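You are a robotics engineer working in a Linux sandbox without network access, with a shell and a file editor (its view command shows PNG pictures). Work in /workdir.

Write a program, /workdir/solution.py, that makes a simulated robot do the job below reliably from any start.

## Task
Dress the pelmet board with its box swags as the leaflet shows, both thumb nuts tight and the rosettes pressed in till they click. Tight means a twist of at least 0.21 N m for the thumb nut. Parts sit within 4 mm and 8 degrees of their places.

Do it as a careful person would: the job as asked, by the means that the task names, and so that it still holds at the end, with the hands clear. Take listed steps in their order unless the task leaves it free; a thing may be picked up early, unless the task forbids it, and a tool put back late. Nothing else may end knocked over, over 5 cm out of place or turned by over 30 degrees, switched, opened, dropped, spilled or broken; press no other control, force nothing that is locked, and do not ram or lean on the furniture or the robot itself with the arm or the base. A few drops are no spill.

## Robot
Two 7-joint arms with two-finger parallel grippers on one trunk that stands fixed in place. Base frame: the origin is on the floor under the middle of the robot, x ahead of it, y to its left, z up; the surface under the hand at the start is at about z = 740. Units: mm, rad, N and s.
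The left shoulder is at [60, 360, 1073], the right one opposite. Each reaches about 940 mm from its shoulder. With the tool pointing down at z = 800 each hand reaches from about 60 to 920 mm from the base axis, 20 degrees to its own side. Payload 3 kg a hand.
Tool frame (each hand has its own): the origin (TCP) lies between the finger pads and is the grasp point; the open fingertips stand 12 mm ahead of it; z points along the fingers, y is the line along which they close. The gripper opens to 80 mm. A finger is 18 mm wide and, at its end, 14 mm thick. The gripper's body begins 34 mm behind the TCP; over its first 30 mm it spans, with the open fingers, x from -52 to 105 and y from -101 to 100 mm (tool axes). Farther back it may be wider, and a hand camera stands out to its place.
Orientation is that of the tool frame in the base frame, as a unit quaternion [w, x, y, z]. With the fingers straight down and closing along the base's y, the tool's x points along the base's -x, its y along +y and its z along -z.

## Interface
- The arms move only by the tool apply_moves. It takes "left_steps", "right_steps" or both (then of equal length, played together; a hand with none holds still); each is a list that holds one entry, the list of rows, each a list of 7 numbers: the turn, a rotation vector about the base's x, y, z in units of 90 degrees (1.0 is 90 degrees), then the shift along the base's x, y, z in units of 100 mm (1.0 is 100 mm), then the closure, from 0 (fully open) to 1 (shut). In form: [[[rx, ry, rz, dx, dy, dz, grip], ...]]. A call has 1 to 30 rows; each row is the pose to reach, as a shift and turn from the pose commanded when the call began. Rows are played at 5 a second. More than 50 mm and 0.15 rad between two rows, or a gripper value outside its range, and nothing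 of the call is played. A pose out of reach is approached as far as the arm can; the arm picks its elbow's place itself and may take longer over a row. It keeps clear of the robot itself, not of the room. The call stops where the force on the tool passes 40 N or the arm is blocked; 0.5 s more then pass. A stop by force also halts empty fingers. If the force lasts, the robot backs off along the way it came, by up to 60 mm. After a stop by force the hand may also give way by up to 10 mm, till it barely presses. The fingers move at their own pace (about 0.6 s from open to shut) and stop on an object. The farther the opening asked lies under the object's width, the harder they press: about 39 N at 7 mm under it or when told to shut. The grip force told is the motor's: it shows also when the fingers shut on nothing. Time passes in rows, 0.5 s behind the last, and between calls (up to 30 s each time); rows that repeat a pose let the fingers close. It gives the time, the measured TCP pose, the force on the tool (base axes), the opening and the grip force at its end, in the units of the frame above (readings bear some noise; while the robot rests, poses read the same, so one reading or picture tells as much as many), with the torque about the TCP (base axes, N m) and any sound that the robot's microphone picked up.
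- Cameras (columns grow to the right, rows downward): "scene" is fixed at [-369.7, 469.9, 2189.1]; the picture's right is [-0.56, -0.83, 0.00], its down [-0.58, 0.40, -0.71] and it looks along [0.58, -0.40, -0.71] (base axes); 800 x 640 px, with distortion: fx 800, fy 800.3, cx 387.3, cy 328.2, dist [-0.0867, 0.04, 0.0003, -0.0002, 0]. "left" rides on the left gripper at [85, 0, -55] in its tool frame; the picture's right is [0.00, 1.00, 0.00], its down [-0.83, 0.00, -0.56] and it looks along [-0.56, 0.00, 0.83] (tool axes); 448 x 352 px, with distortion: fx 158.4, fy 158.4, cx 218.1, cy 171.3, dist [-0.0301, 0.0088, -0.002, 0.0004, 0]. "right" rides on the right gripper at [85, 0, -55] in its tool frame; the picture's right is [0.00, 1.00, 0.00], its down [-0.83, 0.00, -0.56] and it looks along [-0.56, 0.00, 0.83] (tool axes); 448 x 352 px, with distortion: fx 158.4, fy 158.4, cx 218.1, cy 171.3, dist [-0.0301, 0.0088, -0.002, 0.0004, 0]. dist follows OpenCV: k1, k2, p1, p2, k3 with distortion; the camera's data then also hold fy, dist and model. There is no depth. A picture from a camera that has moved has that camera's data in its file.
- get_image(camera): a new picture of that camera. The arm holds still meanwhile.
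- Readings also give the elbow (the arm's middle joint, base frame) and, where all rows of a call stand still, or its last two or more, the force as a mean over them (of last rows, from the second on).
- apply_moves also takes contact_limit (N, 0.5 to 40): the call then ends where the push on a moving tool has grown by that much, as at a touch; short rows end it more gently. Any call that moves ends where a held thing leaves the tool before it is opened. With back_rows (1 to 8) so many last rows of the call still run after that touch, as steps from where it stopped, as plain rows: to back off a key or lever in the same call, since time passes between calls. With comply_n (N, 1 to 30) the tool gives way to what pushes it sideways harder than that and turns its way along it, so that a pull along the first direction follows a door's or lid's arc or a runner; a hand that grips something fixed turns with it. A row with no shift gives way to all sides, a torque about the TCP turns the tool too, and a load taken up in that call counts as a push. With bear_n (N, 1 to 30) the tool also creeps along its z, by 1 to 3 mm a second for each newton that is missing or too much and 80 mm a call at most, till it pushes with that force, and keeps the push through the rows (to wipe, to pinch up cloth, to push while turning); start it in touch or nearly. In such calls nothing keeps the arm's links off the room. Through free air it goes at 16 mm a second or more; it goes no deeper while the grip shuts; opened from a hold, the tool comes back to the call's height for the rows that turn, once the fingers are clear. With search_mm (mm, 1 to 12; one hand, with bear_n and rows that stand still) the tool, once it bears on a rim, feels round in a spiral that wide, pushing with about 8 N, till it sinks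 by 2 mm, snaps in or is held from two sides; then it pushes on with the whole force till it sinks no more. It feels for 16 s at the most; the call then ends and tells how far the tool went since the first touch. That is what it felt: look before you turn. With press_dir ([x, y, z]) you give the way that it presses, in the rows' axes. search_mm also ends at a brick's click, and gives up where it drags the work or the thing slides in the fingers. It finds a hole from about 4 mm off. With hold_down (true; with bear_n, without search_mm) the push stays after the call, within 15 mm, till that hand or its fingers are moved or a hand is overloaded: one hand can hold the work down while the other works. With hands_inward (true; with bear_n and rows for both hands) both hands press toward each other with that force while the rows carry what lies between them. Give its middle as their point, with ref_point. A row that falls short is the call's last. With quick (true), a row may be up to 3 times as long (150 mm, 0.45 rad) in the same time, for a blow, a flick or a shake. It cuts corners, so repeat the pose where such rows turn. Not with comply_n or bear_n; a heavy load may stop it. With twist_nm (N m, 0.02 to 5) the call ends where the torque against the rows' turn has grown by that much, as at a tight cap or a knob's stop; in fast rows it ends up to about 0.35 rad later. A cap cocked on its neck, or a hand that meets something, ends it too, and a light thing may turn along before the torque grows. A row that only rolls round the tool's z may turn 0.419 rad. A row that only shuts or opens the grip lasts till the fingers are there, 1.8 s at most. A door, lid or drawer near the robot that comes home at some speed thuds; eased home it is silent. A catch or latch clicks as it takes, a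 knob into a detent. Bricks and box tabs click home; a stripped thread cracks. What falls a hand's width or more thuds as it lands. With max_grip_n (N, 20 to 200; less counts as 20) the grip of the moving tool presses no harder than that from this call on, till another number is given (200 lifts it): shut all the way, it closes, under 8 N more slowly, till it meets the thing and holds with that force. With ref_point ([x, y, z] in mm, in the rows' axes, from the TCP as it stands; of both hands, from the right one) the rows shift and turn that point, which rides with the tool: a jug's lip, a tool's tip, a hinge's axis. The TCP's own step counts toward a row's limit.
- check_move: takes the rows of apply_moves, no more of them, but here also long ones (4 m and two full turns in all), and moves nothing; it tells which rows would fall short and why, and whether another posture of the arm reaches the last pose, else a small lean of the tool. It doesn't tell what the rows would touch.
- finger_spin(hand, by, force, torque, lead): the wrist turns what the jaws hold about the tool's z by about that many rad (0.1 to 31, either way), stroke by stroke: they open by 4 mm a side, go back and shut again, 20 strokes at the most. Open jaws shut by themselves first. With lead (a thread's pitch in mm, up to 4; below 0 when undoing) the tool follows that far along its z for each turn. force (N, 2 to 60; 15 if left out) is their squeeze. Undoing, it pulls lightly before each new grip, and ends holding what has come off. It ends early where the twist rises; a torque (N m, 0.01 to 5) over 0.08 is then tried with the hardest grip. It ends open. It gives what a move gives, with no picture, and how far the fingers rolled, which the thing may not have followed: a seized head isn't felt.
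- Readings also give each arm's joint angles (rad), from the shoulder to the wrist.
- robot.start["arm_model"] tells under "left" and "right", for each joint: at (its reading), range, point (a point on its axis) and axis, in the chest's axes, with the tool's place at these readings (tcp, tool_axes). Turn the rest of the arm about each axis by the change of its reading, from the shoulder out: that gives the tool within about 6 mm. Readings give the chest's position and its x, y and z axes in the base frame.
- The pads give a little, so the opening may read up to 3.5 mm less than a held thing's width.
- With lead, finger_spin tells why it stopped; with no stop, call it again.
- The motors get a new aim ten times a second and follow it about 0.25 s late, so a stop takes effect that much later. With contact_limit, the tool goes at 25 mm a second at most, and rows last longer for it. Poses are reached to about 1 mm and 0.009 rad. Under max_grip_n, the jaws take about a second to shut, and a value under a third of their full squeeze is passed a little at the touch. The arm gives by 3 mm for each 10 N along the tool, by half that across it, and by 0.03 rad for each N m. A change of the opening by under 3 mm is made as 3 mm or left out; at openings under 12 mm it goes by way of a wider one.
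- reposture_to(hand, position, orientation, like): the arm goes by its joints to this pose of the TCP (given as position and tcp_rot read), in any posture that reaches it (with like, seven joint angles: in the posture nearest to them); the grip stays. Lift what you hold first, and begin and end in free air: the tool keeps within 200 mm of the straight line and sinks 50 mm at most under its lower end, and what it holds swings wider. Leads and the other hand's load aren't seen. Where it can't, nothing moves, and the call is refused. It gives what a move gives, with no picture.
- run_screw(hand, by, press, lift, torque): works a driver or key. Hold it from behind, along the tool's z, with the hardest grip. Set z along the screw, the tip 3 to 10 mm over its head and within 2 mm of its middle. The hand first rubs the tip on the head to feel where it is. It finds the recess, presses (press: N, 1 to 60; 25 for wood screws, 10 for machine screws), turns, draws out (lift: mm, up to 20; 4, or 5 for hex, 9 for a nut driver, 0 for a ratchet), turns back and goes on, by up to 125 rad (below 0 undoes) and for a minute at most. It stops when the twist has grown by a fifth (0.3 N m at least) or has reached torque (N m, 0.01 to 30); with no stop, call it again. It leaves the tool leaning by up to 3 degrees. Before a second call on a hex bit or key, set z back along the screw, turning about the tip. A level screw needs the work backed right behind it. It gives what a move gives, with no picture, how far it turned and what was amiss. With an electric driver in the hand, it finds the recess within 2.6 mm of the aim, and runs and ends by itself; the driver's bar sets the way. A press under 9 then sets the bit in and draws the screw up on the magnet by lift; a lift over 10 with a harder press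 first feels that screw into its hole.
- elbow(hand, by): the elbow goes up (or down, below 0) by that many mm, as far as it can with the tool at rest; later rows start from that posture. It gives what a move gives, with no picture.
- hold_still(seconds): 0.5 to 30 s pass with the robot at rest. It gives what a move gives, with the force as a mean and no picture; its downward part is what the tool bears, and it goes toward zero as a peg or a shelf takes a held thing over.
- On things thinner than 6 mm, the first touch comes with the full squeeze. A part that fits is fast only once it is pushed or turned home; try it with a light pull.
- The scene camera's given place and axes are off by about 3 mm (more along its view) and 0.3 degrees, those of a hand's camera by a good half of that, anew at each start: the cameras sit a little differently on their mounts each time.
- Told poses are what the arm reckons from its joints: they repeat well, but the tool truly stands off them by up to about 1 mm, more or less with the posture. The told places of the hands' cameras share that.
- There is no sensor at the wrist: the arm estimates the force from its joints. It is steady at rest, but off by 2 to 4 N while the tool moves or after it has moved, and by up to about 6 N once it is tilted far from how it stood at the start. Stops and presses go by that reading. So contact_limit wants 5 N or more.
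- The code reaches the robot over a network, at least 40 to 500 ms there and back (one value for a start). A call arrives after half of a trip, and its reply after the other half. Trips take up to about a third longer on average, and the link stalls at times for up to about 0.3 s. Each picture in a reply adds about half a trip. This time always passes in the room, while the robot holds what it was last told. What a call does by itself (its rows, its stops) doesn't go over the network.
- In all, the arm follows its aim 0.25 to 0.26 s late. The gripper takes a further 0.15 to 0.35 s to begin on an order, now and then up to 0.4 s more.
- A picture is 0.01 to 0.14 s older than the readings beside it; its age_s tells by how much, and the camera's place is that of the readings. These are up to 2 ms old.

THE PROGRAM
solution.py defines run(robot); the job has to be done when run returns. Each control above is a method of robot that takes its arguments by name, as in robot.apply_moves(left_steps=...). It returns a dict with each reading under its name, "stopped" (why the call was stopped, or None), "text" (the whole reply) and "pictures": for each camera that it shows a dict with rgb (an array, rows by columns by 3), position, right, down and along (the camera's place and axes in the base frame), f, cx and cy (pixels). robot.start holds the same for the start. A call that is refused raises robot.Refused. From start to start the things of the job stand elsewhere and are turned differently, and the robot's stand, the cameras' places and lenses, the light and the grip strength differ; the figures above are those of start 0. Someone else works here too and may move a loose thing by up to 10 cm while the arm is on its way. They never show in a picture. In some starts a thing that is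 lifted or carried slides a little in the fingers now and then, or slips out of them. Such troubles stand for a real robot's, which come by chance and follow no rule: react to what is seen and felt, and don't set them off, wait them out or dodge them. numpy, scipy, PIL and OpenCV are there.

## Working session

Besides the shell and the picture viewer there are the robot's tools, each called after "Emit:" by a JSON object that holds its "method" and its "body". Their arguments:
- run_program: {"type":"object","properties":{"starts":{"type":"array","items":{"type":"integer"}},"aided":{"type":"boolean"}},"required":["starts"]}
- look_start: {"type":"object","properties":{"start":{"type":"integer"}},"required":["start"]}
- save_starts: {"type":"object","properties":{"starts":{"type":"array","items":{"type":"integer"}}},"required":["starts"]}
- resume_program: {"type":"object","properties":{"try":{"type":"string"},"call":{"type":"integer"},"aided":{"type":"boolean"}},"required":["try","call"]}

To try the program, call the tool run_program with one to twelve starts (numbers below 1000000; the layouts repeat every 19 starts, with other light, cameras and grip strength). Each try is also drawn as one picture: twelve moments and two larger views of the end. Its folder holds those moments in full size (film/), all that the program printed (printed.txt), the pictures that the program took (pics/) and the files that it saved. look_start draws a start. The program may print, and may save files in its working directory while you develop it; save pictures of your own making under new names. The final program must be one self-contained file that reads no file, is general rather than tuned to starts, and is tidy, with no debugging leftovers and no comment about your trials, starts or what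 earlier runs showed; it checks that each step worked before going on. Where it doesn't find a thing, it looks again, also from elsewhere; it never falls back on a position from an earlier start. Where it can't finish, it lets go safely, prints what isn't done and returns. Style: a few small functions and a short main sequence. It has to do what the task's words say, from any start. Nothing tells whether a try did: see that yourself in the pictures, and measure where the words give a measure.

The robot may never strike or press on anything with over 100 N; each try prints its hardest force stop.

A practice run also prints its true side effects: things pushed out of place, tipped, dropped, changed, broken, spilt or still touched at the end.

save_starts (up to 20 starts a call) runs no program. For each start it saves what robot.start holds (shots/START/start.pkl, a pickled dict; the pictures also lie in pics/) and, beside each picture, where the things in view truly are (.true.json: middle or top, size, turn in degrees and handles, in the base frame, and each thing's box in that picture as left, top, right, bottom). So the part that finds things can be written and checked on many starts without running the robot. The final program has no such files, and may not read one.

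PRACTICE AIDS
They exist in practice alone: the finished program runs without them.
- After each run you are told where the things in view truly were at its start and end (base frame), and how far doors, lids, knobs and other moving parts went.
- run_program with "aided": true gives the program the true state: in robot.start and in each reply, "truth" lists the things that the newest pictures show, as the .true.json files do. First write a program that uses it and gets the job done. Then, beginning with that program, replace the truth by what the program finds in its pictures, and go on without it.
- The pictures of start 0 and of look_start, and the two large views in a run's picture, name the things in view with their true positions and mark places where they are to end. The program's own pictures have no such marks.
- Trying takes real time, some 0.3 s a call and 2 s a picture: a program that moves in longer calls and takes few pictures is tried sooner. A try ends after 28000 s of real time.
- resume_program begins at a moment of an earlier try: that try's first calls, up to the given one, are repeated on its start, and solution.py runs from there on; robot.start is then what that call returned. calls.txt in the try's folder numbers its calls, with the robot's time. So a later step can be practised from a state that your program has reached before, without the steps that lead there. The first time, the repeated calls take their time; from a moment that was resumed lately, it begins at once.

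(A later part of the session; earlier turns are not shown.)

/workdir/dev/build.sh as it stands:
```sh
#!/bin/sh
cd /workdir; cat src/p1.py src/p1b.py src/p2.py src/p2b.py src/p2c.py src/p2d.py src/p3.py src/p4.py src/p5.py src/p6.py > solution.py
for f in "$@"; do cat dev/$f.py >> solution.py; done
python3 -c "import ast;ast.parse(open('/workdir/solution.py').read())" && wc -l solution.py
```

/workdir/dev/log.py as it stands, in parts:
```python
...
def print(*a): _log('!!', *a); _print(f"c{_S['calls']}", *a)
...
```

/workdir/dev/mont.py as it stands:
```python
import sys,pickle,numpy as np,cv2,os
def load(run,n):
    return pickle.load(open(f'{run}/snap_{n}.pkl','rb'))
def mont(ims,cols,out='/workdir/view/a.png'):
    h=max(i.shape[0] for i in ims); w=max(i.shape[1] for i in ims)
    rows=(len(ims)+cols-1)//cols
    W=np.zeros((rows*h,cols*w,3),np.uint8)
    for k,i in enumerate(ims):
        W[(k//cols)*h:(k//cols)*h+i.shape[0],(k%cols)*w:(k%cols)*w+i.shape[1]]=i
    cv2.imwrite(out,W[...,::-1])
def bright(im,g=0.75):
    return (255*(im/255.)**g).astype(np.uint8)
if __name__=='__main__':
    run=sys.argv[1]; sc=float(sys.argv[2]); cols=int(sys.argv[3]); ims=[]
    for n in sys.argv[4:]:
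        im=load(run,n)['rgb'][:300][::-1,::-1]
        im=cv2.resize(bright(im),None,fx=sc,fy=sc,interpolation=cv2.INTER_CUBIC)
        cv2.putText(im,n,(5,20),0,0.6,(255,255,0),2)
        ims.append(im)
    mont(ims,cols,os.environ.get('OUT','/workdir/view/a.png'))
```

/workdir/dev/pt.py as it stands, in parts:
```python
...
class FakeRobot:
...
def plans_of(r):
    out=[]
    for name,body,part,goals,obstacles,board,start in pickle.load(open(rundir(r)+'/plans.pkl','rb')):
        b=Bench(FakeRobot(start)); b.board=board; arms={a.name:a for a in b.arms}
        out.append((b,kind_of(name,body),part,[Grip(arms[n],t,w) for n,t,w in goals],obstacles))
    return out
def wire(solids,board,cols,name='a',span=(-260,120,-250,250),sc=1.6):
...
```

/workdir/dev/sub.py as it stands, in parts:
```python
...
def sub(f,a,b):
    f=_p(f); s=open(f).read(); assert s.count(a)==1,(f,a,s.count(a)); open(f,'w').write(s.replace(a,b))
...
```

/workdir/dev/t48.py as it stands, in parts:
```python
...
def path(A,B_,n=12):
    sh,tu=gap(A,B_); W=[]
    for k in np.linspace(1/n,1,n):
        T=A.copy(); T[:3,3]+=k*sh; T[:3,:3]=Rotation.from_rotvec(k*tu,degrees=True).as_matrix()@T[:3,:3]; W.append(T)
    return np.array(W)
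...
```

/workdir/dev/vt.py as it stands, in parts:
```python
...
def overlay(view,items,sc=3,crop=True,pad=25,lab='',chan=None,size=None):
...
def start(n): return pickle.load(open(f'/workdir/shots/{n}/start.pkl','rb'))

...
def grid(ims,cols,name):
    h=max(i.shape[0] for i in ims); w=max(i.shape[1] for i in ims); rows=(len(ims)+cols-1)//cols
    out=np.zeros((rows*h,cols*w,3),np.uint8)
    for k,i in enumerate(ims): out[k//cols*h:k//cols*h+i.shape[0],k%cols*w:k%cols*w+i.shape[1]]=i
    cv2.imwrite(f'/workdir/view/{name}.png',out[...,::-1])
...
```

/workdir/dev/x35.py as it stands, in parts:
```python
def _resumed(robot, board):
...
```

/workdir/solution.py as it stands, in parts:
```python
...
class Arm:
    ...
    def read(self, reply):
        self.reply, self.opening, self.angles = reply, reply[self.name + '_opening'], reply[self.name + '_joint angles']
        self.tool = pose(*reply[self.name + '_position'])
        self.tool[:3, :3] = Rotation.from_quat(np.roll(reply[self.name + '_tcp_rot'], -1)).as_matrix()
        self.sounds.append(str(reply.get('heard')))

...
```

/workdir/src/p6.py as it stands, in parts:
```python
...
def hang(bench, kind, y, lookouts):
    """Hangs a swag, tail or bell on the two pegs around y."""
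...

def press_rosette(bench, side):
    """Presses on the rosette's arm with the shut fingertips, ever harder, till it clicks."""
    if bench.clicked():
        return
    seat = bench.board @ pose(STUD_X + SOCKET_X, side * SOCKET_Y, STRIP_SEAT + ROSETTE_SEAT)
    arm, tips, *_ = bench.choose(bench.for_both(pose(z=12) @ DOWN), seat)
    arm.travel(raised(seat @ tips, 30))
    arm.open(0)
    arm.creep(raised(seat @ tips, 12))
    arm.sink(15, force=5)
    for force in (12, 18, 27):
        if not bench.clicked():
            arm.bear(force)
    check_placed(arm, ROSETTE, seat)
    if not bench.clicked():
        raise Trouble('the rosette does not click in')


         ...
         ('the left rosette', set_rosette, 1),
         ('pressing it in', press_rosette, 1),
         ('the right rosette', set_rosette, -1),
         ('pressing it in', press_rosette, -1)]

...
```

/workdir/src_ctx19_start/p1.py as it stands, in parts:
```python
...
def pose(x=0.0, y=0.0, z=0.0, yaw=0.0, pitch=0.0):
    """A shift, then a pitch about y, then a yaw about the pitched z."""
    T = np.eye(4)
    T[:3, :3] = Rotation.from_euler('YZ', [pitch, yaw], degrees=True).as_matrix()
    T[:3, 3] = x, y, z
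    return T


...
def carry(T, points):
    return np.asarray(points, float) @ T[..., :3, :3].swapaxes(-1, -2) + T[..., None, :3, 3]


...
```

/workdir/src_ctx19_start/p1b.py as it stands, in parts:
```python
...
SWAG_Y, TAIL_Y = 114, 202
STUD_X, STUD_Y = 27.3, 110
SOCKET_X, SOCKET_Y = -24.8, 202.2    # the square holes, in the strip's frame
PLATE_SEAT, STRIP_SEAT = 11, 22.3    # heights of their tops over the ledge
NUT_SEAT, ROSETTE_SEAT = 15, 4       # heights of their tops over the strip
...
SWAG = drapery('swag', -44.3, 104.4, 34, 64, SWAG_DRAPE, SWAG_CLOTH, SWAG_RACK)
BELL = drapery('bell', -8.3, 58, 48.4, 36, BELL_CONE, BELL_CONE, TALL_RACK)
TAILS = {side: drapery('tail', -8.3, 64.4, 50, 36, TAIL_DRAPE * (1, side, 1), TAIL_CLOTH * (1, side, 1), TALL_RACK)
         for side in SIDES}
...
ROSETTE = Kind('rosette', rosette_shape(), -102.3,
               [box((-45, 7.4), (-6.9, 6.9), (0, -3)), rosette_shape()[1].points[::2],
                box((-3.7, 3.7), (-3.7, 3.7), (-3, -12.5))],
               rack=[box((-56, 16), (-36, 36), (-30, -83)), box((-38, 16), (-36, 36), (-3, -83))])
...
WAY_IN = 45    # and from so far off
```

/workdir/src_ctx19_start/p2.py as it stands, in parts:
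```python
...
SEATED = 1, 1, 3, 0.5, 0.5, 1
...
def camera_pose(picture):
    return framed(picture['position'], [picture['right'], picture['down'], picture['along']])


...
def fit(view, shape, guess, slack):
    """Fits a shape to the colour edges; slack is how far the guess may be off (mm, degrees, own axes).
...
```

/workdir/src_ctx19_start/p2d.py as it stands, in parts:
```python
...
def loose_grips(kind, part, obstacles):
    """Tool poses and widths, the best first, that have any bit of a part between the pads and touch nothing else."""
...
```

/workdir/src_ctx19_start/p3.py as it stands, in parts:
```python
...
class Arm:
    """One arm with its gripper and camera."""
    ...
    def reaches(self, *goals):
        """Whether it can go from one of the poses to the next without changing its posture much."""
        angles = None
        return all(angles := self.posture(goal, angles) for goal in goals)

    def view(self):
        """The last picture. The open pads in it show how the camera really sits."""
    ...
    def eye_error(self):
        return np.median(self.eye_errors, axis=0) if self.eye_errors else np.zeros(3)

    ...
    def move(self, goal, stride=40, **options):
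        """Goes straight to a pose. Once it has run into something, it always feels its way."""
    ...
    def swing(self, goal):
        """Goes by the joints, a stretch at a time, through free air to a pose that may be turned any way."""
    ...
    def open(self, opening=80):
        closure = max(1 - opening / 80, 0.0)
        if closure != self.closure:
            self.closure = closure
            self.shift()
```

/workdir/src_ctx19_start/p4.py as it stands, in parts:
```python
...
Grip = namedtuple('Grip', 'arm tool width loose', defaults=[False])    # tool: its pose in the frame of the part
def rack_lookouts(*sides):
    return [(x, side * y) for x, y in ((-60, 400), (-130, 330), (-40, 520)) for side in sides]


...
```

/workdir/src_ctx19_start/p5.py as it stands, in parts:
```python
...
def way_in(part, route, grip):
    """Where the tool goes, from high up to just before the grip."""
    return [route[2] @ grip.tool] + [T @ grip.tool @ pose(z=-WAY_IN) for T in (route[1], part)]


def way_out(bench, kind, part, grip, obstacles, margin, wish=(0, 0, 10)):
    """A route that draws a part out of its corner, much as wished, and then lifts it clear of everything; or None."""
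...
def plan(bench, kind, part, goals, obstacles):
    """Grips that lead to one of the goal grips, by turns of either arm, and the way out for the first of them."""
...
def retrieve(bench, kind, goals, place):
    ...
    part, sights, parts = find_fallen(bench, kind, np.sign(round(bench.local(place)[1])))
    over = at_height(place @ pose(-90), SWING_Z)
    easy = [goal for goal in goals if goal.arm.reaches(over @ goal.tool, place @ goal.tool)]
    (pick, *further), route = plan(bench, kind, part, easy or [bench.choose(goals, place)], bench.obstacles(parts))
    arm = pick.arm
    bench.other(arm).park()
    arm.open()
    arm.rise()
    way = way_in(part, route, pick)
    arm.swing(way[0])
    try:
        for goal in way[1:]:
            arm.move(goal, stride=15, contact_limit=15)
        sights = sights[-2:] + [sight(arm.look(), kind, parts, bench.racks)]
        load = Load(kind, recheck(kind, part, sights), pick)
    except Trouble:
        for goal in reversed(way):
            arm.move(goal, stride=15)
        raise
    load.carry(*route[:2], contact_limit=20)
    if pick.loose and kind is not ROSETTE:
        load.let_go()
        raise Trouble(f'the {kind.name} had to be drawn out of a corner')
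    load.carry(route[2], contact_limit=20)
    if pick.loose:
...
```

View /workdir/runs/096_start357/film.png

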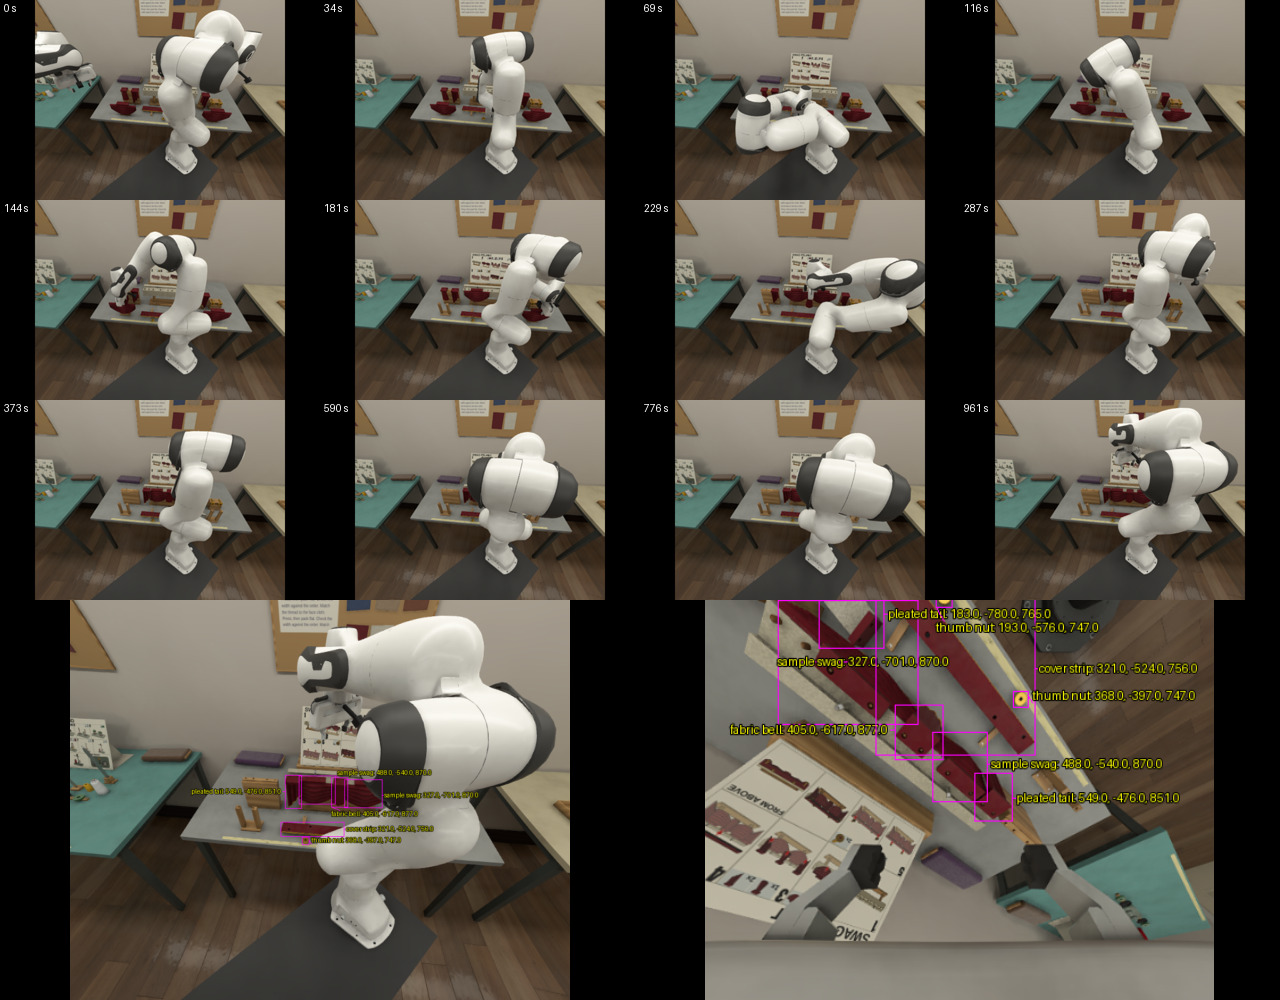

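```bash
cd /workdir; cat dev/vt.py; for n in 328 329 330; do ls runs/096_start$n/pics/*.png | tail -8 | sed 's/.*\///' | tr '\n' ' '; echo; tail -24 runs/096_start$n/calls.txt | awk '{printf "%s:%s:%s ", $1, $2, substr($4,1,1)}'; echo; done; cat runs/096_start328/pics/000_left.json | head -c 700
```

```text
import sys,pickle,glob,numpy as np,cv2
np.set_printoptions(suppress=True,precision=2,linewidth=170)
sys.path.insert(0,'/workdir/dev')
from mont import mont,load,bright
src=''.join(open(f'/workdir/src/{n}.py').read() for n in ('p1','p1b','p2','p2b','p2c','p2d') if glob.glob(f'/workdir/src/{n}.py'))
exec(src)
def tcp(state,h):
    T=pose(*state[h+'_position']); q=state[h+'_tcp_rot']; T[:3,:3]=Rotation.from_quat([*q[1:],q[0]]).as_matrix(); return T
def six(T): return np.r_[T[:3,3],Rotation.from_matrix(T[:3,:3]).as_rotvec(degrees=True)]
def overlay(view,items,sc=3,crop=True,pad=25,lab='',chan=None,size=None):
    im=(np.clip(view.rgb/1.7,0,1)**0.8*255).astype(np.uint8)
    if chan is not None:
        c=view.rgb@np.array(COLOURS[chan]); im=np.repeat(np.clip(128+c*200,0,255).astype(np.uint8)[...,None],3,2)
    pts=[]
    for shape,T in items:
        for o in shape:
            p,n,off,c=edges(view,o,T,2.5); px=view.project(carry(T,p)); pts.append(np.c_[px,(c>0.03)&(abs(off)<1)])
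    pts=np.vstack(pts) if pts else np.zeros((0,3))
    x0,y0,x1,y1=0,0,448,300
    if crop and len(pts):
        x0,y0=np.maximum(pts[:,:2].min(0)-pad,0).astype(int); x1,y1=np.minimum(pts[:,:2].max(0)+pad,(448,300)).astype(int)
    if size: sc=min(size[0]/(x1-x0),size[1]/(y1-y0))
    im=cv2.resize(im[y0:y1,x0:x1],None,fx=sc,fy=sc,interpolation=cv2.INTER_CUBIC)
    for u,v,ok in pts:
        cv2.circle(im,(int(round(((u-x0+.5)*sc-.5)*16)),int(round(((v-y0+.5)*sc-.5)*16))),18,(0,255,0) if ok else (0,160,255),-1,cv2.LINE_AA,4)
    im=im[::-1,::-1].copy(); cv2.putText(im,lab,(4,14),0,0.45,(255,255,0),1)
    return im
def start(n): return pickle.load(open(f'/workdir/shots/{n}/start.pkl','rb'))

def rundir(r):
    g=glob.glob(f'/workdir/runs/{r}') or glob.glob(f'/workdir/runs/{r}_*'); return g[0]
def vload(r,n):
    d=pickle.load(open(f'{rundir(r)}/v{n:03d}.pkl','rb')); v=View(d['pic'],-d['tool'][:3,:3]@d['err'],[carry(d['tool'],f) for f in fingers(d['opening'])]); v.tool=d['tool']; v.d=d; v.n=n; return v
def fits_of(r): return [(n,who,[Outline(*o) for o in sh],g,sl,p) for n,who,sh,g,sl,p in pickle.load(open(f'{rundir(r)}/fits.pkl','rb'))]
def grid(ims,cols,name):
    h=max(i.shape[0] for i in ims); w=max(i.shape[1] for i in ims); rows=(len(ims)+cols-1)//cols
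    out=np.zeros((rows*h,cols*w,3),np.uint8)
    for k,i in enumerate(ims): out[k//cols*h:k//cols*h+i.shape[0],k%cols*w:k%cols*w+i.shape[1]]=i
    cv2.imwrite(f'/workdir/view/{name}.png',out[...,::-1])
def show(r,ns,name='a',cols=2,size=(700,480),crop=True,chan=None,first=True):
    F=fits_of(r); ims=[]
    for n in ns:
        v=vload(r,n); items=[];seen=set()
        for m,who,sh,g,sl,p in F:
            if m==n and not (first and who in seen): items.append((sh,p)); seen.add(who)
        ims.append(overlay(v,items,crop=crop and bool(items),lab=f'{r} v{n}',size=size,chan=chan))
    grid(ims,cols,name)
def raw(r,n,sc=1.7,box=None):
    v=vload(r,n); im=(np.clip(v.rgb/1.7,0,1)**0.8*255).astype(np.uint8)[:290][::-1,::-1]
    if box: im=im[box[1]:box[3],box[0]:box[2]]
    im=cv2.resize(im,None,fx=sc,fy=sc,interpolation=cv2.INTER_CUBIC).copy(); cv2.putText(im,f'{r} v{n}',(4,14),0,0.45,(255,255,0),1); return im
364_right.png 372_right.png 384_left.png 389_right.png 392_right.png 403_right.png 413_right.png 423_right.png 
358:956.0:a 359:957.7:a 360:957.8:g 361:960.3:a 362:961.5:a 363:962.5:a 364:963.8:a 365:967.9:a 366:970.2:a 367:971.8:a 368:972.8:a 369:972.8:g 370:973.9:a 371:974.9:a 372:977.4:a 373:978.8:a 374:980.4:a 375:983.5:a 376:985.9:a 377:986.9:a 378:988.4:a 379:988.5:g 380:989.6:a 381:992.6:a 
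356_right.png 364_right.png 375_left.png 380_right.png 383_right.png 395_right.png 401_right.png 411_right.png 
338:1103.9:a 339:1106.2:a 340:1107.9:a 341:1109.5:a 342:1111.4:a 343:1111.8:g 344:1114.9:a 345:1116.5:a 346:1120.8:a 347:1122.8:a 348:1124.9:a 349:1125.3:g 350:1127.0:a 351:1128.4:a 352:1131.2:a 353:1133.1:a 354:1135.0:a 355:1138.3:a 356:1141.0:a 357:1142.3:a 358:1144.2:a 359:1144.8:g 360:1146.3:a 361:1149.8:a 
344_right.png 356_right.png 366_right.png 377_left.png 383_right.png 386_right.png 397_right.png 404_right.png 
335:1078.9:g 336:1080.8:a 337:1087.8:a 338:1088.0:g 339:1090.1:a 340:1092.8:a 341:1095.3:a 342:1096.8:a 343:1098.7:a 344:1100.0:a 345:1102.1:a 346:1103.5:a 347:1104.9:a 348:1106.6:a 349:1106.8:g 350:1109.4:a 351:1110.7:a 352:1113.4:a 353:1116.3:a 354:1117.6:a 355:1119.3:a 356:1119.5:g 357:1120.7:a 358:1123.9:a 
{"position": [388.0, 287.8, 1207.3], "right": [0.0004, 1.0, 0.0003], "down": [0.8266, -0.0005, 0.5628], "along": [0.5628, -0.0001, -0.8266], "f": 158.4, "cx": 218.1, "cy": 171.3, "fy": 158.4, "dist": [-0.0301, 0.0088, -0.002, 0.0004, 0], "model": "radial", "age_s": 0.03}
```

```bash
cd /workdir; cat > dev/t70.py <<'E'
import json
from pt import *
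from PIL import Image
def pic(f):
    d=json.load(open(f[:-4]+'.json')); d['rgb']=np.array(Image.open(f).convert('RGB')); return d
st=start(0)
def armfor(run,name):
    a=Arm(FakeRobot(st),name,[]); a.picture=pic(f'{run}/pics/000_{name}.png'); a.tool=camera_pose(a.picture)@a.mount; a.view(); return a
ims=[]
board=pose(737,-150,924.6)
for run in sys.argv[1:]:
    run='/workdir/runs/'+run
    for name,side in (('left',1),('right',-1)):
        a=armfor(run,name); f=sorted(glob.glob(f'{run}/pics/*_{name}.png'))[-1]
        a.picture=pic(f); a.tool=camera_pose(a.picture)@a.mount; a.opening=0; v=a.view()
        seat=board@pose(STUD_X+SOCKET_X,side*SOCKET_Y,STRIP_SEAT+ROSETTE_SEAT)
        p=fit(v,ROSETTE.shape,seat,SEATED)
        print(run[-12:],f[-13:],'tool',(inv(seat)@a.tool)[:3,3],'err',a.eye_error(),'moved',six(inv(seat)@p.pose),p.shares)
        ims.append(overlay(v,[(ROSETTE.shape,p.pose)],lab=run[-3:]+name,size=(300,400)))
grid(ims,6,'a')
E
cd dev; python3 t70.py 095_start309 096_start328 096_start329; cd ..; cat > dev/x38.py <<'E'


def run(robot):
    bench = _resumed(robot, pose(yaw=-45) @ pose(737, -150, 924.6))
    bench.placed.pop()
    try: hang(bench, TAILS[-1], -TAIL_Y, rack_lookouts(-1))
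    except Trouble as t: print(t)
E
dev/build.sh log x35 x38; tail -3 runs/096_start357/calls.txt; grep -n "SEATED =" -A1 -B6 src/p2.py
```

```text
095_start309 /502_left.png tool [-1.9   0.1  55.76] err [ 0.98  1.85 -2.3 ] moved [ 0.31 -0.18  2.11  0.01  0.13 -0.18] [0.83 0.65 1.  ]
095_start309 531_right.png tool [-1.13  1.26 56.26] err [-0.37  0.26  2.47] moved [-1.94  0.76 -0.86  0.   -0.03 -0.21] [0.67 0.62 0.59]
096_start328 /384_left.png tool [-0.5  -0.44 55.39] err [ 0.72 -0.48 -1.39] moved [-2.   -0.67  0.46 -0.02  0.09  0.32] [0.83 0.54 0.86]
096_start328 423_right.png tool [-2.68  0.1  56.14] err [ 2.32 -0.43  0.1 ] moved [-1.36 -0.26  0.61 -0.01  0.25  0.01] [0.8  0.58 1.  ]
096_start329 /375_left.png tool [ 1.2  -0.94 54.97] err [-0.75  0.51 -2.64] moved [-1.57 -0.64  1.15 -0.01  0.21  0.39] [0.81 0.69 0.95]
096_start329 411_right.png tool [-1.09 -1.21 56.19] err [ 0.73  0.74 -2.14] moved [ 0.46 -0.05  1.44 -0.    0.1  -0.07] [0.83 0.73 1.  ]
1769 solution.py
369 927.4 s get_image
370 959.2 s apply_moves
371 961.4 s apply_moves
10-
11-# How far a guess may be off: x, y, z in mm, then about x, y, z in degrees.
12-LYING = 4, 4, 1, 0.05, 0.05, 3
13-FIXED = 2, 2, 1, 0.05, 0.05, 0.1
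14-SHIFTED = 3, 3, 3, 0.01, 0.01, 0.01
15-SHAKY = 4, 4, 4, 5, 5, 5
16:SEATED = 1, 1, 3, 0.5, 0.5, 1
17-HELD = 2, 0.4, 1, 0.5, 2, 0.7
```

View /workdir/view/a.png

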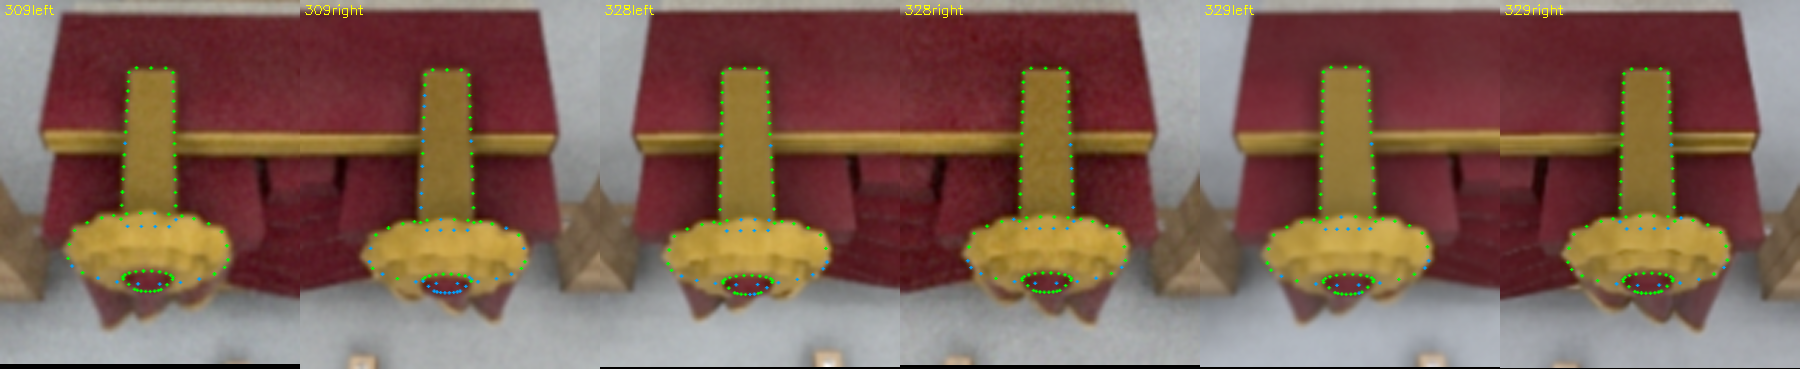

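Emit:
{"method": "resume_program", "body": {"try": "096_start357", "call": 369, "aided": true}}

```text
start 357: the program ran to its end; ended at 1034 s after 33 calls; force stops 1, the hardest at 49 N; side effects: none; picture: runs/097_start357/film.png
truly, at the start (base frame, mm): sample swag middle [581.0, -249.0, 815.0], turned -135.0 degrees; sample swag middle [37.0, -793.0, 815.0], turned -135.0 degrees; pleated tail middle [632.0, -405.0, 832.0], turned -135.0 degrees; pleated tail middle [193.0, -844.0, 832.0], turned -135.0 degrees; fabric bell middle [701.0, -334.0, 858.0], turned -135.0 degrees; cover strip middle [365.0, -569.0, 756.0], turned -137.0 degrees; thumb nut middle [324.0, -480.0, 747.0], turned -151.0 degrees; gold rosette middle [146.0, -930.0, 814.0], turned -135.0 degrees; thumb nut middle [244.0, -556.0, 747.0], turned -119.0 degrees; gold rosette middle [95.0, -980.0, 814.0], turned -135.0 degrees
truly, at the end (base frame, mm): sample swag middle [488.0, -540.0, 870.0], turned -135.0 degrees; sample swag middle [327.0, -701.0, 870.0], turned -135.0 degrees; pleated tail middle [549.0, -476.0, 851.0], turned -135.0 degrees; pleated tail middle [183.0, -780.0, 765.0], turned 127.0 degrees; fabric bell middle [405.0, -617.0, 877.0], turned -135.0 degrees; cover strip middle [321.0, -524.0, 756.0], turned -135.0 degrees; thumb nut middle [368.0, -397.0, 747.0], turned -151.0 degrees; thumb nut middle [193.0, -576.0, 747.0], turned -118.0 degrees
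c32 stopped in row 3 (right hand): the force on the tool passed its limit at 49 N (the readings are from after the stop)
```

```bash
cd /workdir; cut -c1-220 runs/097_start357/log.txt | grep -v "search" | head -50; cat dev/t30.py; ls runs/097_start357 | tr '\n' ' '; cat src/p2d.py
```

```text
  c16 match v[4, 5, 6, 7] q 0.76 centre [ -62. -272. -154.] up [ 0.99  0.08 -0.06] TRUE [ -56. -272. -160.] tilt 90 vs 94  9s
  c27 match v[4, 5, 6, 7, 8, 9, 10] q 0.71 centre [ -60. -272. -158.] up [ 0.99  0.1  -0.02] TRUE [ -56. -272. -160.] tilt 90 vs 91  16s
   PLAN [('r', [7.0, -0.0, -13.0], [-0.5, 0.0, 0.9], 64), ('l', [-29.0, -0.0, -90.0], [0.9, 0.0, 0.5], 62), ('r', [-14.0, 0.0, 5.0], [0.0, 0.0, -1.0], 50)] down [ 0.73  0.45 -0.52] out [ -4. -62.  13.] 4s
  c31 t1033 r move/apply_ [ -60.37 -292.3   -13.5    54.49   37.63  -86.32] F [-0.7, 0.4, 5.3] o 79.9  row 20 (right hand): touch 
  c32 t1034 r move/apply_ [ -59.38 -293.29  -15.4    55.94   35.32  -85.53] F [-2.4, -1.3, 6.5] o 80.1  row 3 (right hand): the force on the tool passed its limit at 49 N (the readings are from after the stop) 
!! stopped in row 3 (right hand): the force on the tool passed its limit at 49 N (the readings are from after the stop)
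from vt import *
r=sys.argv[1]; ims=[]
for n in map(int,sys.argv[2].split(',')):
    v=vload(r,n); im=(np.clip(v.rgb/1.7,0,1)**0.8*255).astype(np.uint8)[:300][::-1,::-1].copy(); cv2.putText(im,f'v{n}',(4,14),0,0.5,(255,255,0),1); ims.append(im)
grid(ims,min(3,len(ims)),'a')
calls.txt film film.png log.txt matches.pkl pics plans.pkl printed.txt solution.py v001.pkl v002.pkl v003.pkl v004.pkl v005.pkl v006.pkl v007.pkl v008.pkl v009.pkl v010.pkl 

# ---------------------------------------------------------------- grips and collisions

def fingers(opening):
    finger = FINGER + np.multiply.outer(opening / 2, (0, 1, 0))[..., None, :]
    return [finger, finger * (1, -1, 1)]


def hand(width):
    """The solids that a hand sweeps as it comes in to grip something that wide."""
    solids = fingers(np.minimum(width + PLAY, 80)) + PALM
    return [np.concatenate([solid, solid - (0, 0, WAY_IN)], -2) for solid in solids]


def facings(solid):
    normals = ConvexHull(solid.reshape(-1, *solid.shape[-2:])[0]).equations[:, :3]
    return np.unique((normals * np.sign(normals @ (1, 2.3, 4.7))[:, None]).round(3), axis=0)


def clearance(solids, poses, obstacles):
    """For each pose of the solids, how far they keep from the obstacles (up to 15 mm; below 0 where they overlap)."""
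    least = np.full(len(poses), 15.0)
    for solid in solids:
        corners, own = carry(poses, solid), facings(solid) @ poses[:, :3, :3].swapaxes(1, 2)
        for obstacle in obstacles:
            apart = np.maximum(corners.min(1) - obstacle.max(0), obstacle.min(0) - corners.max(1)).max(1)
            near = np.flatnonzero((apart < least) & (least > -10))
            if len(near):
                other = np.tile(facings(obstacle), (len(near), 1, 1))
                crossed = np.cross(own[near, :, None], other[:, None]).reshape(len(near), -1, 3)
                ways = np.concatenate([own[near], other, crossed + 1e-6], 1).swapaxes(1, 2)
                ways /= norm(ways, axis=1, keepdims=True)
                a, b = corners[near] @ ways, obstacle @ ways
                least[near] = np.minimum(least[near], np.maximum(a.min(1) - b.max(1), b.min(1) - a.max(1)).max(1))
    return least


def filling(solid):
    """Points throughout a solid."""
    cells = solid.min(0) + box(*[np.arange(1, length, 2) for length in np.ptp(solid, axis=0)])
    planes = ConvexHull(solid).equations
    return cells[(cells @ planes[:, :3].T + planes[:, 3]).max(1) < 0]


def pinches(solid):
    """Tool poses, widths and firmness of the grips across a solid along one of its axes, from all sides."""
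    low, size, cells = solid.min(0), np.ptp(solid, axis=0), filling(solid)
    for axis in range(3):
        across = np.arange(3) != axis
        for spot in low + size * box(*[(np.arange(count) + 0.5) / count for count in across * (size // 42) * 2 + 1]):
            aside = abs(cells - spot)[:, across].max(1)
            if aside.min() > 1.5:
                continue
            pinched = cells[aside < 8]
            extent = np.ptp(pinched, axis=0) + 2
            width, taper = extent[axis], np.ptp(cells[aside < 16, axis]) + 2 - extent[axis]
            spot[axis] = pinched[:, axis].min() + width / 2 - 1
            depths = (0, 9) if 8 * len(pinched) > 0.88 * extent.prod() else [0]
            if width < 68 and taper < 9 and extent[across].max() > 13:
                for side, angle, shallow in product(SIDES, range(0, 360, 15), depths):
                    tool = framed(spot, np.roll(np.diag([side, side, 1]), axis - 1, 1)) @ pose(pitch=angle)
                    yield tool @ pose(z=-shallow), width, taper < 5 and not shallow


def square_grips(kind):
    """The pinches that take a part without running into it. The rosette's faces are too thin or too soft."""
    grips = []
    for roll, solid in product(range(0, 90, 15), kind.body):
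        if not roll or solid is ROSETTE.body[1] or solid is SWAG_DRAPE:
            slant = twist((0, 0, 0, roll, 0, 0))
            grips += [(slant @ tool, width, firm) for tool, width, firm in pinches(carry(inv(slant), solid))
                      if not (roll or kind is ROSETTE) or abs(tool[0, 1]) < 0.5 and width > 13]
    tools, widths, firm = map(np.array, zip(*grips))
    free = clearance(hand(widths), tools, kind.body) > 3
    return tools[free], widths[free], firm[free]


def loose_grips(kind, part, obstacles):
    """Tool poses and widths, the best first, that have any bit of a part between the pads and touch nothing else."""
    cells = RANDOM.choice(np.vstack([filling(solid) for solid in kind.body]), 500)
    tools = np.tile(np.eye(4), (15000, 1, 1))
    tools[:, :3, :3], tools[:, :3, 3] = Rotation.random(len(tools)).as_matrix(), RANDOM.choice(cells, len(tools))
    for spread in (14, 12, 10, 8, 7, 6, 5, 4, 3, 2, 0):
        tools = tools[(part @ tools)[:, 2, 2] < -0.6]
        x, y, z = carry(inv(tools), cells).T
        between = (abs(x) < 9) & (z < 10) & (z > -30)
        low, high = np.where(between, y, 40).min(0), np.where(between, y, -40).max(0)
        tools[:, :3, 3] += tools[:, :3, 1] * (low + high)[:, None] / 2
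        widths = (high - low + 4).clip(0)
        room = np.minimum(clearance(hand(widths), part @ tools, obstacles), clearance(hand(widths), tools, kind.body))
        askew, leaning = np.arccos(abs(tools[:, :3, 1]).max(1).clip(0, 1)), (part @ tools)[:, 2, 2]
        best = np.argsort((4 - room).clip(0) ** 2 + 8 * askew + 12 * leaning - 2 * np.log(between.sum(0) + 1e-30))[:200]
        if not spread:
            return [(tools[i], widths[i]) for i in best[:60:5] if room[i] > 1 and widths[i] > 4]
        tools = np.r_[tools[best], jolt(np.repeat(tools[best], 6, 0), np.zeros(3), spread)]
```

```bash
cd /workdir; python3 - <<'E'
import sys; sys.path.insert(0,'dev')
from sub import sub
sub('src/p5.py','''    way = way_in(part, route, pick)
    arm.swing(way[0])
    try:
        for goal in way[1:]:
            arm.move(goal, stride=15, contact_limit=15)
''','''    high, *way = way_in(part, route, pick)
    arm.swing(high)
    reached = [high]
    try:
        for goal in way:
            arm.move(goal, stride=15, contact_limit=15)
            reached.append(goal)
''')
sub('src/p5.py','for goal in reversed(way):','for goal in reversed(reached):')
sub('src/p6.py','''def press_rosette(bench, side):
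    """Presses on the rosette's arm with the shut fingertips, ever harder, till it clicks."""''','''def press_rosette(bench):
    """Presses on the arm of the rosette last set with the shut fingertips, ever harder, till it clicks."""''')
sub('src/p6.py','''    seat = bench.board @ pose(STUD_X + SOCKET_X, side * SOCKET_Y, STRIP_SEAT + ROSETTE_SEAT)
''','''    _, seat = bench.placed[-1]
''')
sub('src/p6.py',"('pressing it in', press_rosette, 1)","('pressing it in', press_rosette)")
sub('src/p6.py',"('pressing it in', press_rosette, -1)","('pressing it in', press_rosette)")
E
cat > dev/t71.py <<'E'
from pt import *
(b,kind,part,goals,obst),=plans_of('097_start357')
kind=TAILS[-1]
B=b.board
racks=[carry(B@pose(x,y,k.rest),s) for k,x,y in ((SWAG,-139.5,-385),(SWAG,-139.5,385),(TAILS[1],9,-310),(TAILS[1],9,310),(BELL,9,410)) for s in k.rack]
obst=obst+racks
print('part',six(inv(B)@part))
for k in range(3):
    t=time.time()
    try:
        chain,route=plan(b,kind,part,goals,obst); print([(g.arm.name,g.width,g.loose) for g in chain],time.time()-t)
    except Trouble as e: print(e,time.time()-t)
L=loose_grips(kind,part,obst); print(len(L))
for tool,w in L:
    T=inv(B)@part@tool; arm=b.arms[0]
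    print(T[:3,3].round(0),T[:3,2].round(2),T[:3,0].round(2),round(w),arm.reaches(part@tool),arm.reaches(part@tool@pose(z=-WAY_IN),part@tool),way_out(b,kind,part,Grip(arm,tool,w,True),obst,1,(-80,120,10)) is not None)
ims=wire([obst,[carry(part,s) for s in kind.body]],B,[(0,0,0),(255,0,0)],span=(-260,120,-480,0),sc=1.6)
grid(ims,2,'a')
E
cd dev; python3 t71.py; grep -n "home_in at" ../runs/090_start15/log.txt | cut -c1-90 | head -12
```

```text
part [ -46.98 -188.62 -145.53  -74.88  -69.83  -79.74]
the tail lies out of reach 35.49584078788757
the tail lies out of reach 37.83636426925659
the tail lies out of reach 34.260639667510986
12
[ -73. -190. -155.] [ 0.3  -0.07 -0.95] [-0.94  0.16 -0.3 ] 14 False False False
[ -76. -189. -153.] [ 0.25 -0.06 -0.97] [-0.96  0.16 -0.25] 14 True True False
[ -71. -190. -153.] [ 0.35 -0.09 -0.93] [-0.92  0.14 -0.36] 14 False False False
[ -75. -189. -155.] [ 0.27 -0.05 -0.96] [-0.95  0.16 -0.28] 14 True True False
[ -74. -189. -154.] [ 0.27 -0.03 -0.96] [-0.95  0.15 -0.28] 15 True True False
[ -75. -189. -155.] [ 0.26 -0.07 -0.96] [-0.95  0.14 -0.27] 14 True True False
[ -74. -189. -154.] [ 0.28 -0.07 -0.96] [-0.95  0.14 -0.28] 14 True True False
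[ -75. -189. -156.] [ 0.28 -0.08 -0.96] [-0.95  0.13 -0.29] 14 False False False
[ -74. -189. -155.] [ 0.28 -0.07 -0.96] [-0.94  0.18 -0.29] 14 False False False
[ -71. -190. -153.] [ 0.37 -0.08 -0.93] [-0.91  0.15 -0.38] 14 True True False
[ -74. -189. -154.] [ 0.29 -0.03 -0.96] [-0.94  0.16 -0.29] 15 True True False
[ -76. -189. -155.] [ 0.22 -0.03 -0.98] [-0.96  0.15 -0.22] 15 True True False
11:  c16 v7 home_in at [-170.55  -70.75 -170.81   -0.      0.      0.02] moved [ 1.73  0.3
20:  c33 v9 home_in at [-167.43   39.1  -170.83   -0.      0.     -0.04] moved [ 1.74  0.4
28:  c50 v11 home_in at [ -63.87    5.87 -163.38    0.01    0.01   -1.54] moved [ 0.84  0.
37:  c70 v15 home_in at [-141.06  386.06  -44.34    0.     -0.     -0.09] moved [ 0.62  0.
51:  c96 v20 home_in at [-138.91 -384.2   -44.      0.     -0.     -0.09] moved [ 0.81  0.
65:  c118 v25 home_in at [  8.85 410.68  -8.07   0.    -0.     0.14] moved [ 0.26  0.57  0
82:  c143 v30 home_in at [  9.12 310.57  -7.84  -0.    -0.     0.03] moved [ 0.52  0.87  0
97:  c173 v35 home_in at [  10.8  -309.24   -7.82   -0.     -0.     -0.1 ] moved [ 0.4   0
112:  c199 v41 home_in at [-125.58    6.42 -163.39   -0.01    0.     -0.62] moved [ 0.97  
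```

View /workdir/view/a.png

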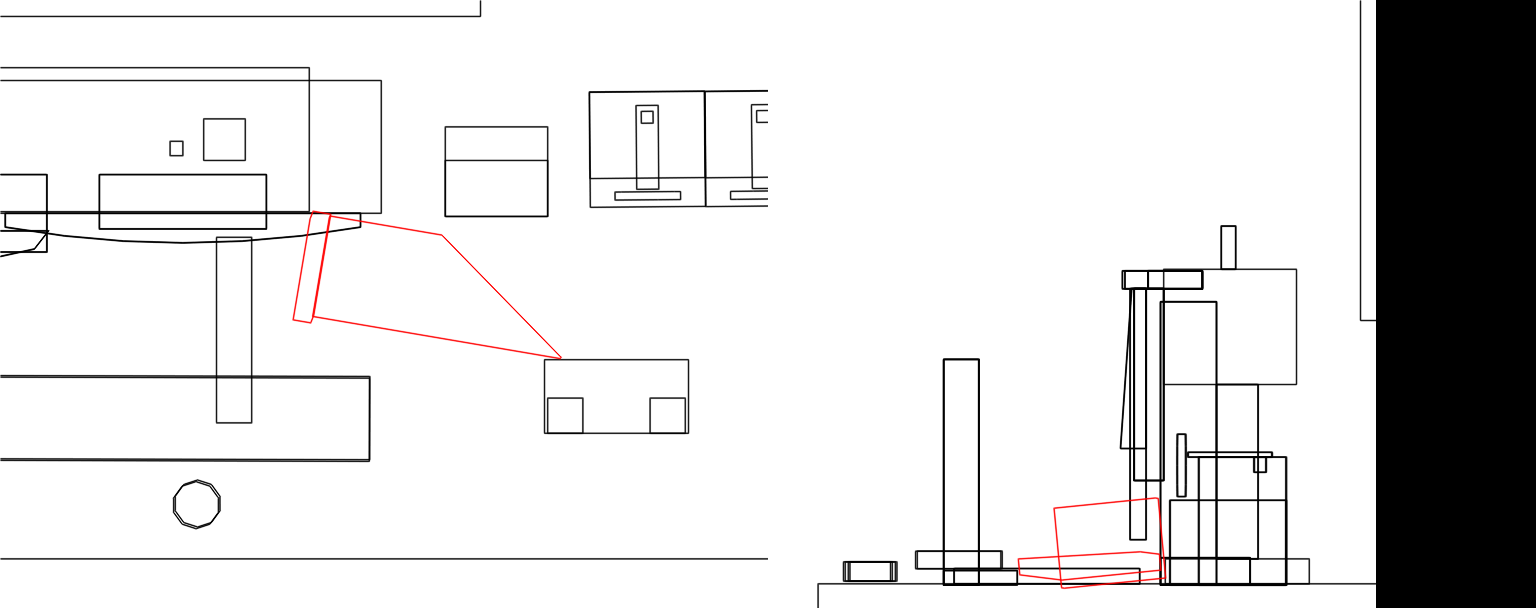

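```bash
cd /workdir; dev/build.sh log x35 x38
```

```text
1771 solution.py
```

Emit:
{"method": "resume_program", "body": {"try": "096_start357", "call": 369, "aided": true}}

```text
start 357: the program ran to its end; ended at 1034 s after 33 calls; force stops 0; side effects: none; picture: runs/098_start357/film.png
truly, at the start (base frame, mm): sample swag middle [581.0, -249.0, 815.0], turned -135.0 degrees; sample swag middle [37.0, -793.0, 815.0], turned -135.0 degrees; pleated tail middle [632.0, -405.0, 832.0], turned -135.0 degrees; pleated tail middle [193.0, -844.0, 832.0], turned -135.0 degrees; fabric bell middle [701.0, -334.0, 858.0], turned -135.0 degrees; cover strip middle [365.0, -569.0, 756.0], turned -137.0 degrees; thumb nut middle [324.0, -480.0, 747.0], turned -151.0 degrees; gold rosette middle [146.0, -930.0, 814.0], turned -135.0 degrees; thumb nut middle [244.0, -556.0, 747.0], turned -119.0 degrees; gold rosette middle [95.0, -980.0, 814.0], turned -135.0 degrees
truly, at the end (base frame, mm): sample swag middle [488.0, -540.0, 870.0], turned -135.0 degrees; sample swag middle [327.0, -701.0, 870.0], turned -135.0 degrees; pleated tail middle [549.0, -476.0, 851.0], turned -135.0 degrees; pleated tail middle [183.0, -780.0, 765.0], turned 127.0 degrees; fabric bell middle [405.0, -617.0, 877.0], turned -135.0 degrees; cover strip middle [321.0, -524.0, 756.0], turned -135.0 degrees; thumb nut middle [368.0, -397.0, 747.0], turned -151.0 degrees; gold rosette middle [146.0, -930.0, 814.0], turned -135.0 degrees; thumb nut middle [193.0, -576.0, 747.0], turned -118.0 degrees; gold rosette middle [95.0, -980.0, 814.0], turned -135.0 degrees
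c32 stopped in row 20 (right hand): the force on the tool changed by as much as was asked
```

```bash
cd /workdir; dev/build.sh; cp solution.py dev/final_099.py; awk 'length>120' solution.py | wc -l; diff dev/final_095.py solution.py; head -40 solution.py; grep -n -i "start \|trial\|run [0-9]\|earlier\|debug\|todo" solution.py | head; python3 - <<'E'
import ast,re
s=open('/workdir/solution.py').read(); t=ast.parse(s)
names=[n.name for n in ast.walk(t) if isinstance(n,(ast.FunctionDef,ast.ClassDef))]+[x.id for n in t.body if isinstance(n,ast.Assign) for tg in n.targets for x in ast.walk(tg) if isinstance(x,ast.Name)]+[a.asname or a.name for n in t.body if isinstance(n,(ast.Import,ast.ImportFrom)) for a in n.names]
print('unused:',[n for n in names if len(re.findall(r'\b'+n+r'\b',s))<2])
print('longest:',sorted([(n.end_lineno-n.lineno+1,n.name) for n in ast.walk(t) if isinstance(n,ast.FunctionDef)])[-5:])
E
```

```text
1636 solution.py
0
1177,1178c1177,1179
<     way = way_in(part, route, pick)
<     arm.swing(way[0])
---
>     high, *way = way_in(part, route, pick)
>     arm.swing(high)
>     reached = [high]
1180c1181
<         for goal in way[1:]:
---
>         for goal in way:
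1181a1183
>             reached.append(goal)
1185c1187
<         for goal in reversed(way):
---
>         for goal in reversed(reached):
1573,1574c1575,1576
< def press_rosette(bench, side):
<     """Presses on the rosette's arm with the shut fingertips, ever harder, till it clicks."""
---
> def press_rosette(bench):
>     """Presses on the arm of the rosette last set with the shut fingertips, ever harder, till it clicks."""
1577c1579
<     seat = bench.board @ pose(STUD_X + SOCKET_X, side * SOCKET_Y, STRIP_SEAT + ROSETTE_SEAT)
---
>     _, seat = bench.placed[-1]
1619c1621
<          ('pressing it in', press_rosette, 1),
---
>          ('pressing it in', press_rosette),
1621c1623
<          ('pressing it in', press_rosette, -1)]
---
>          ('pressing it in', press_rosette)]
"""Dresses the pelmet board: swags, bell, tails, cover strip, thumb nuts, rosettes.

Poses are 4x4 matrices in the base frame (mm, degrees). In the frame of the board and of each
part, x points to the back, y along the board and z up.
"""
from collections import namedtuple
from contextlib import suppress
from itertools import pairwise, product

import cv2
import numpy as np
from numpy.linalg import inv, norm
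from scipy.ndimage import map_coordinates
from scipy.optimize import least_squares
from scipy.spatial import ConvexHull
from scipy.spatial.transform import Rotation


# ---------------------------------------------------------------- geometry

def pose(x=0.0, y=0.0, z=0.0, yaw=0.0, pitch=0.0):
    """A shift, then a pitch about y, then a yaw about the pitched z."""
    T = np.eye(4)
    T[:3, :3] = Rotation.from_euler('YZ', [pitch, yaw], degrees=True).as_matrix()
    T[:3, 3] = x, y, z
    return T


def twist(step):
    """The pose for a shift (mm) and a rotation vector (degrees)."""
    T = pose(*step[:3])
    T[:3, :3] = Rotation.from_rotvec(step[3:], degrees=True).as_matrix()
    return T


def framed(origin, axes):
    T = pose(*origin)
    T[:3, :3] = Rotation.from_matrix(np.transpose(axes)).as_matrix()
    return T

252:        rim.append(np.c_[start + share * way, np.tile(way / (norm(way) + 1e-9), (count, 1))])
407:        trials = jolt(np.repeat(poses[best], max(400 // kept, 8), 0), middle(kind), size).reshape(kept, -1, 4, 4)
408:        trials[:, 0] = poses[best]
409:        scores = score(trials.reshape(-1, 4, 4), size)[0].reshape(kept, -1)
410:        poses, scores = trials[np.arange(kept), scores.argmax(1)], scores.max(1)
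567:        start = robot.start
1336:    start = bench.board @ pose(min(x + 8, WIPE_X), y, STRIP.rest + 20, pitch=-35) @ DOWN
1520:    start = pose(0, side * STUD_Y, NUT_SEAT + THREAD_RUN)
unused: []
longest: [(21, 'set_rosette'), (22, 'tally'), (22, 'tighten'), (36, 'plan'), (36, 'retrieve')]
```

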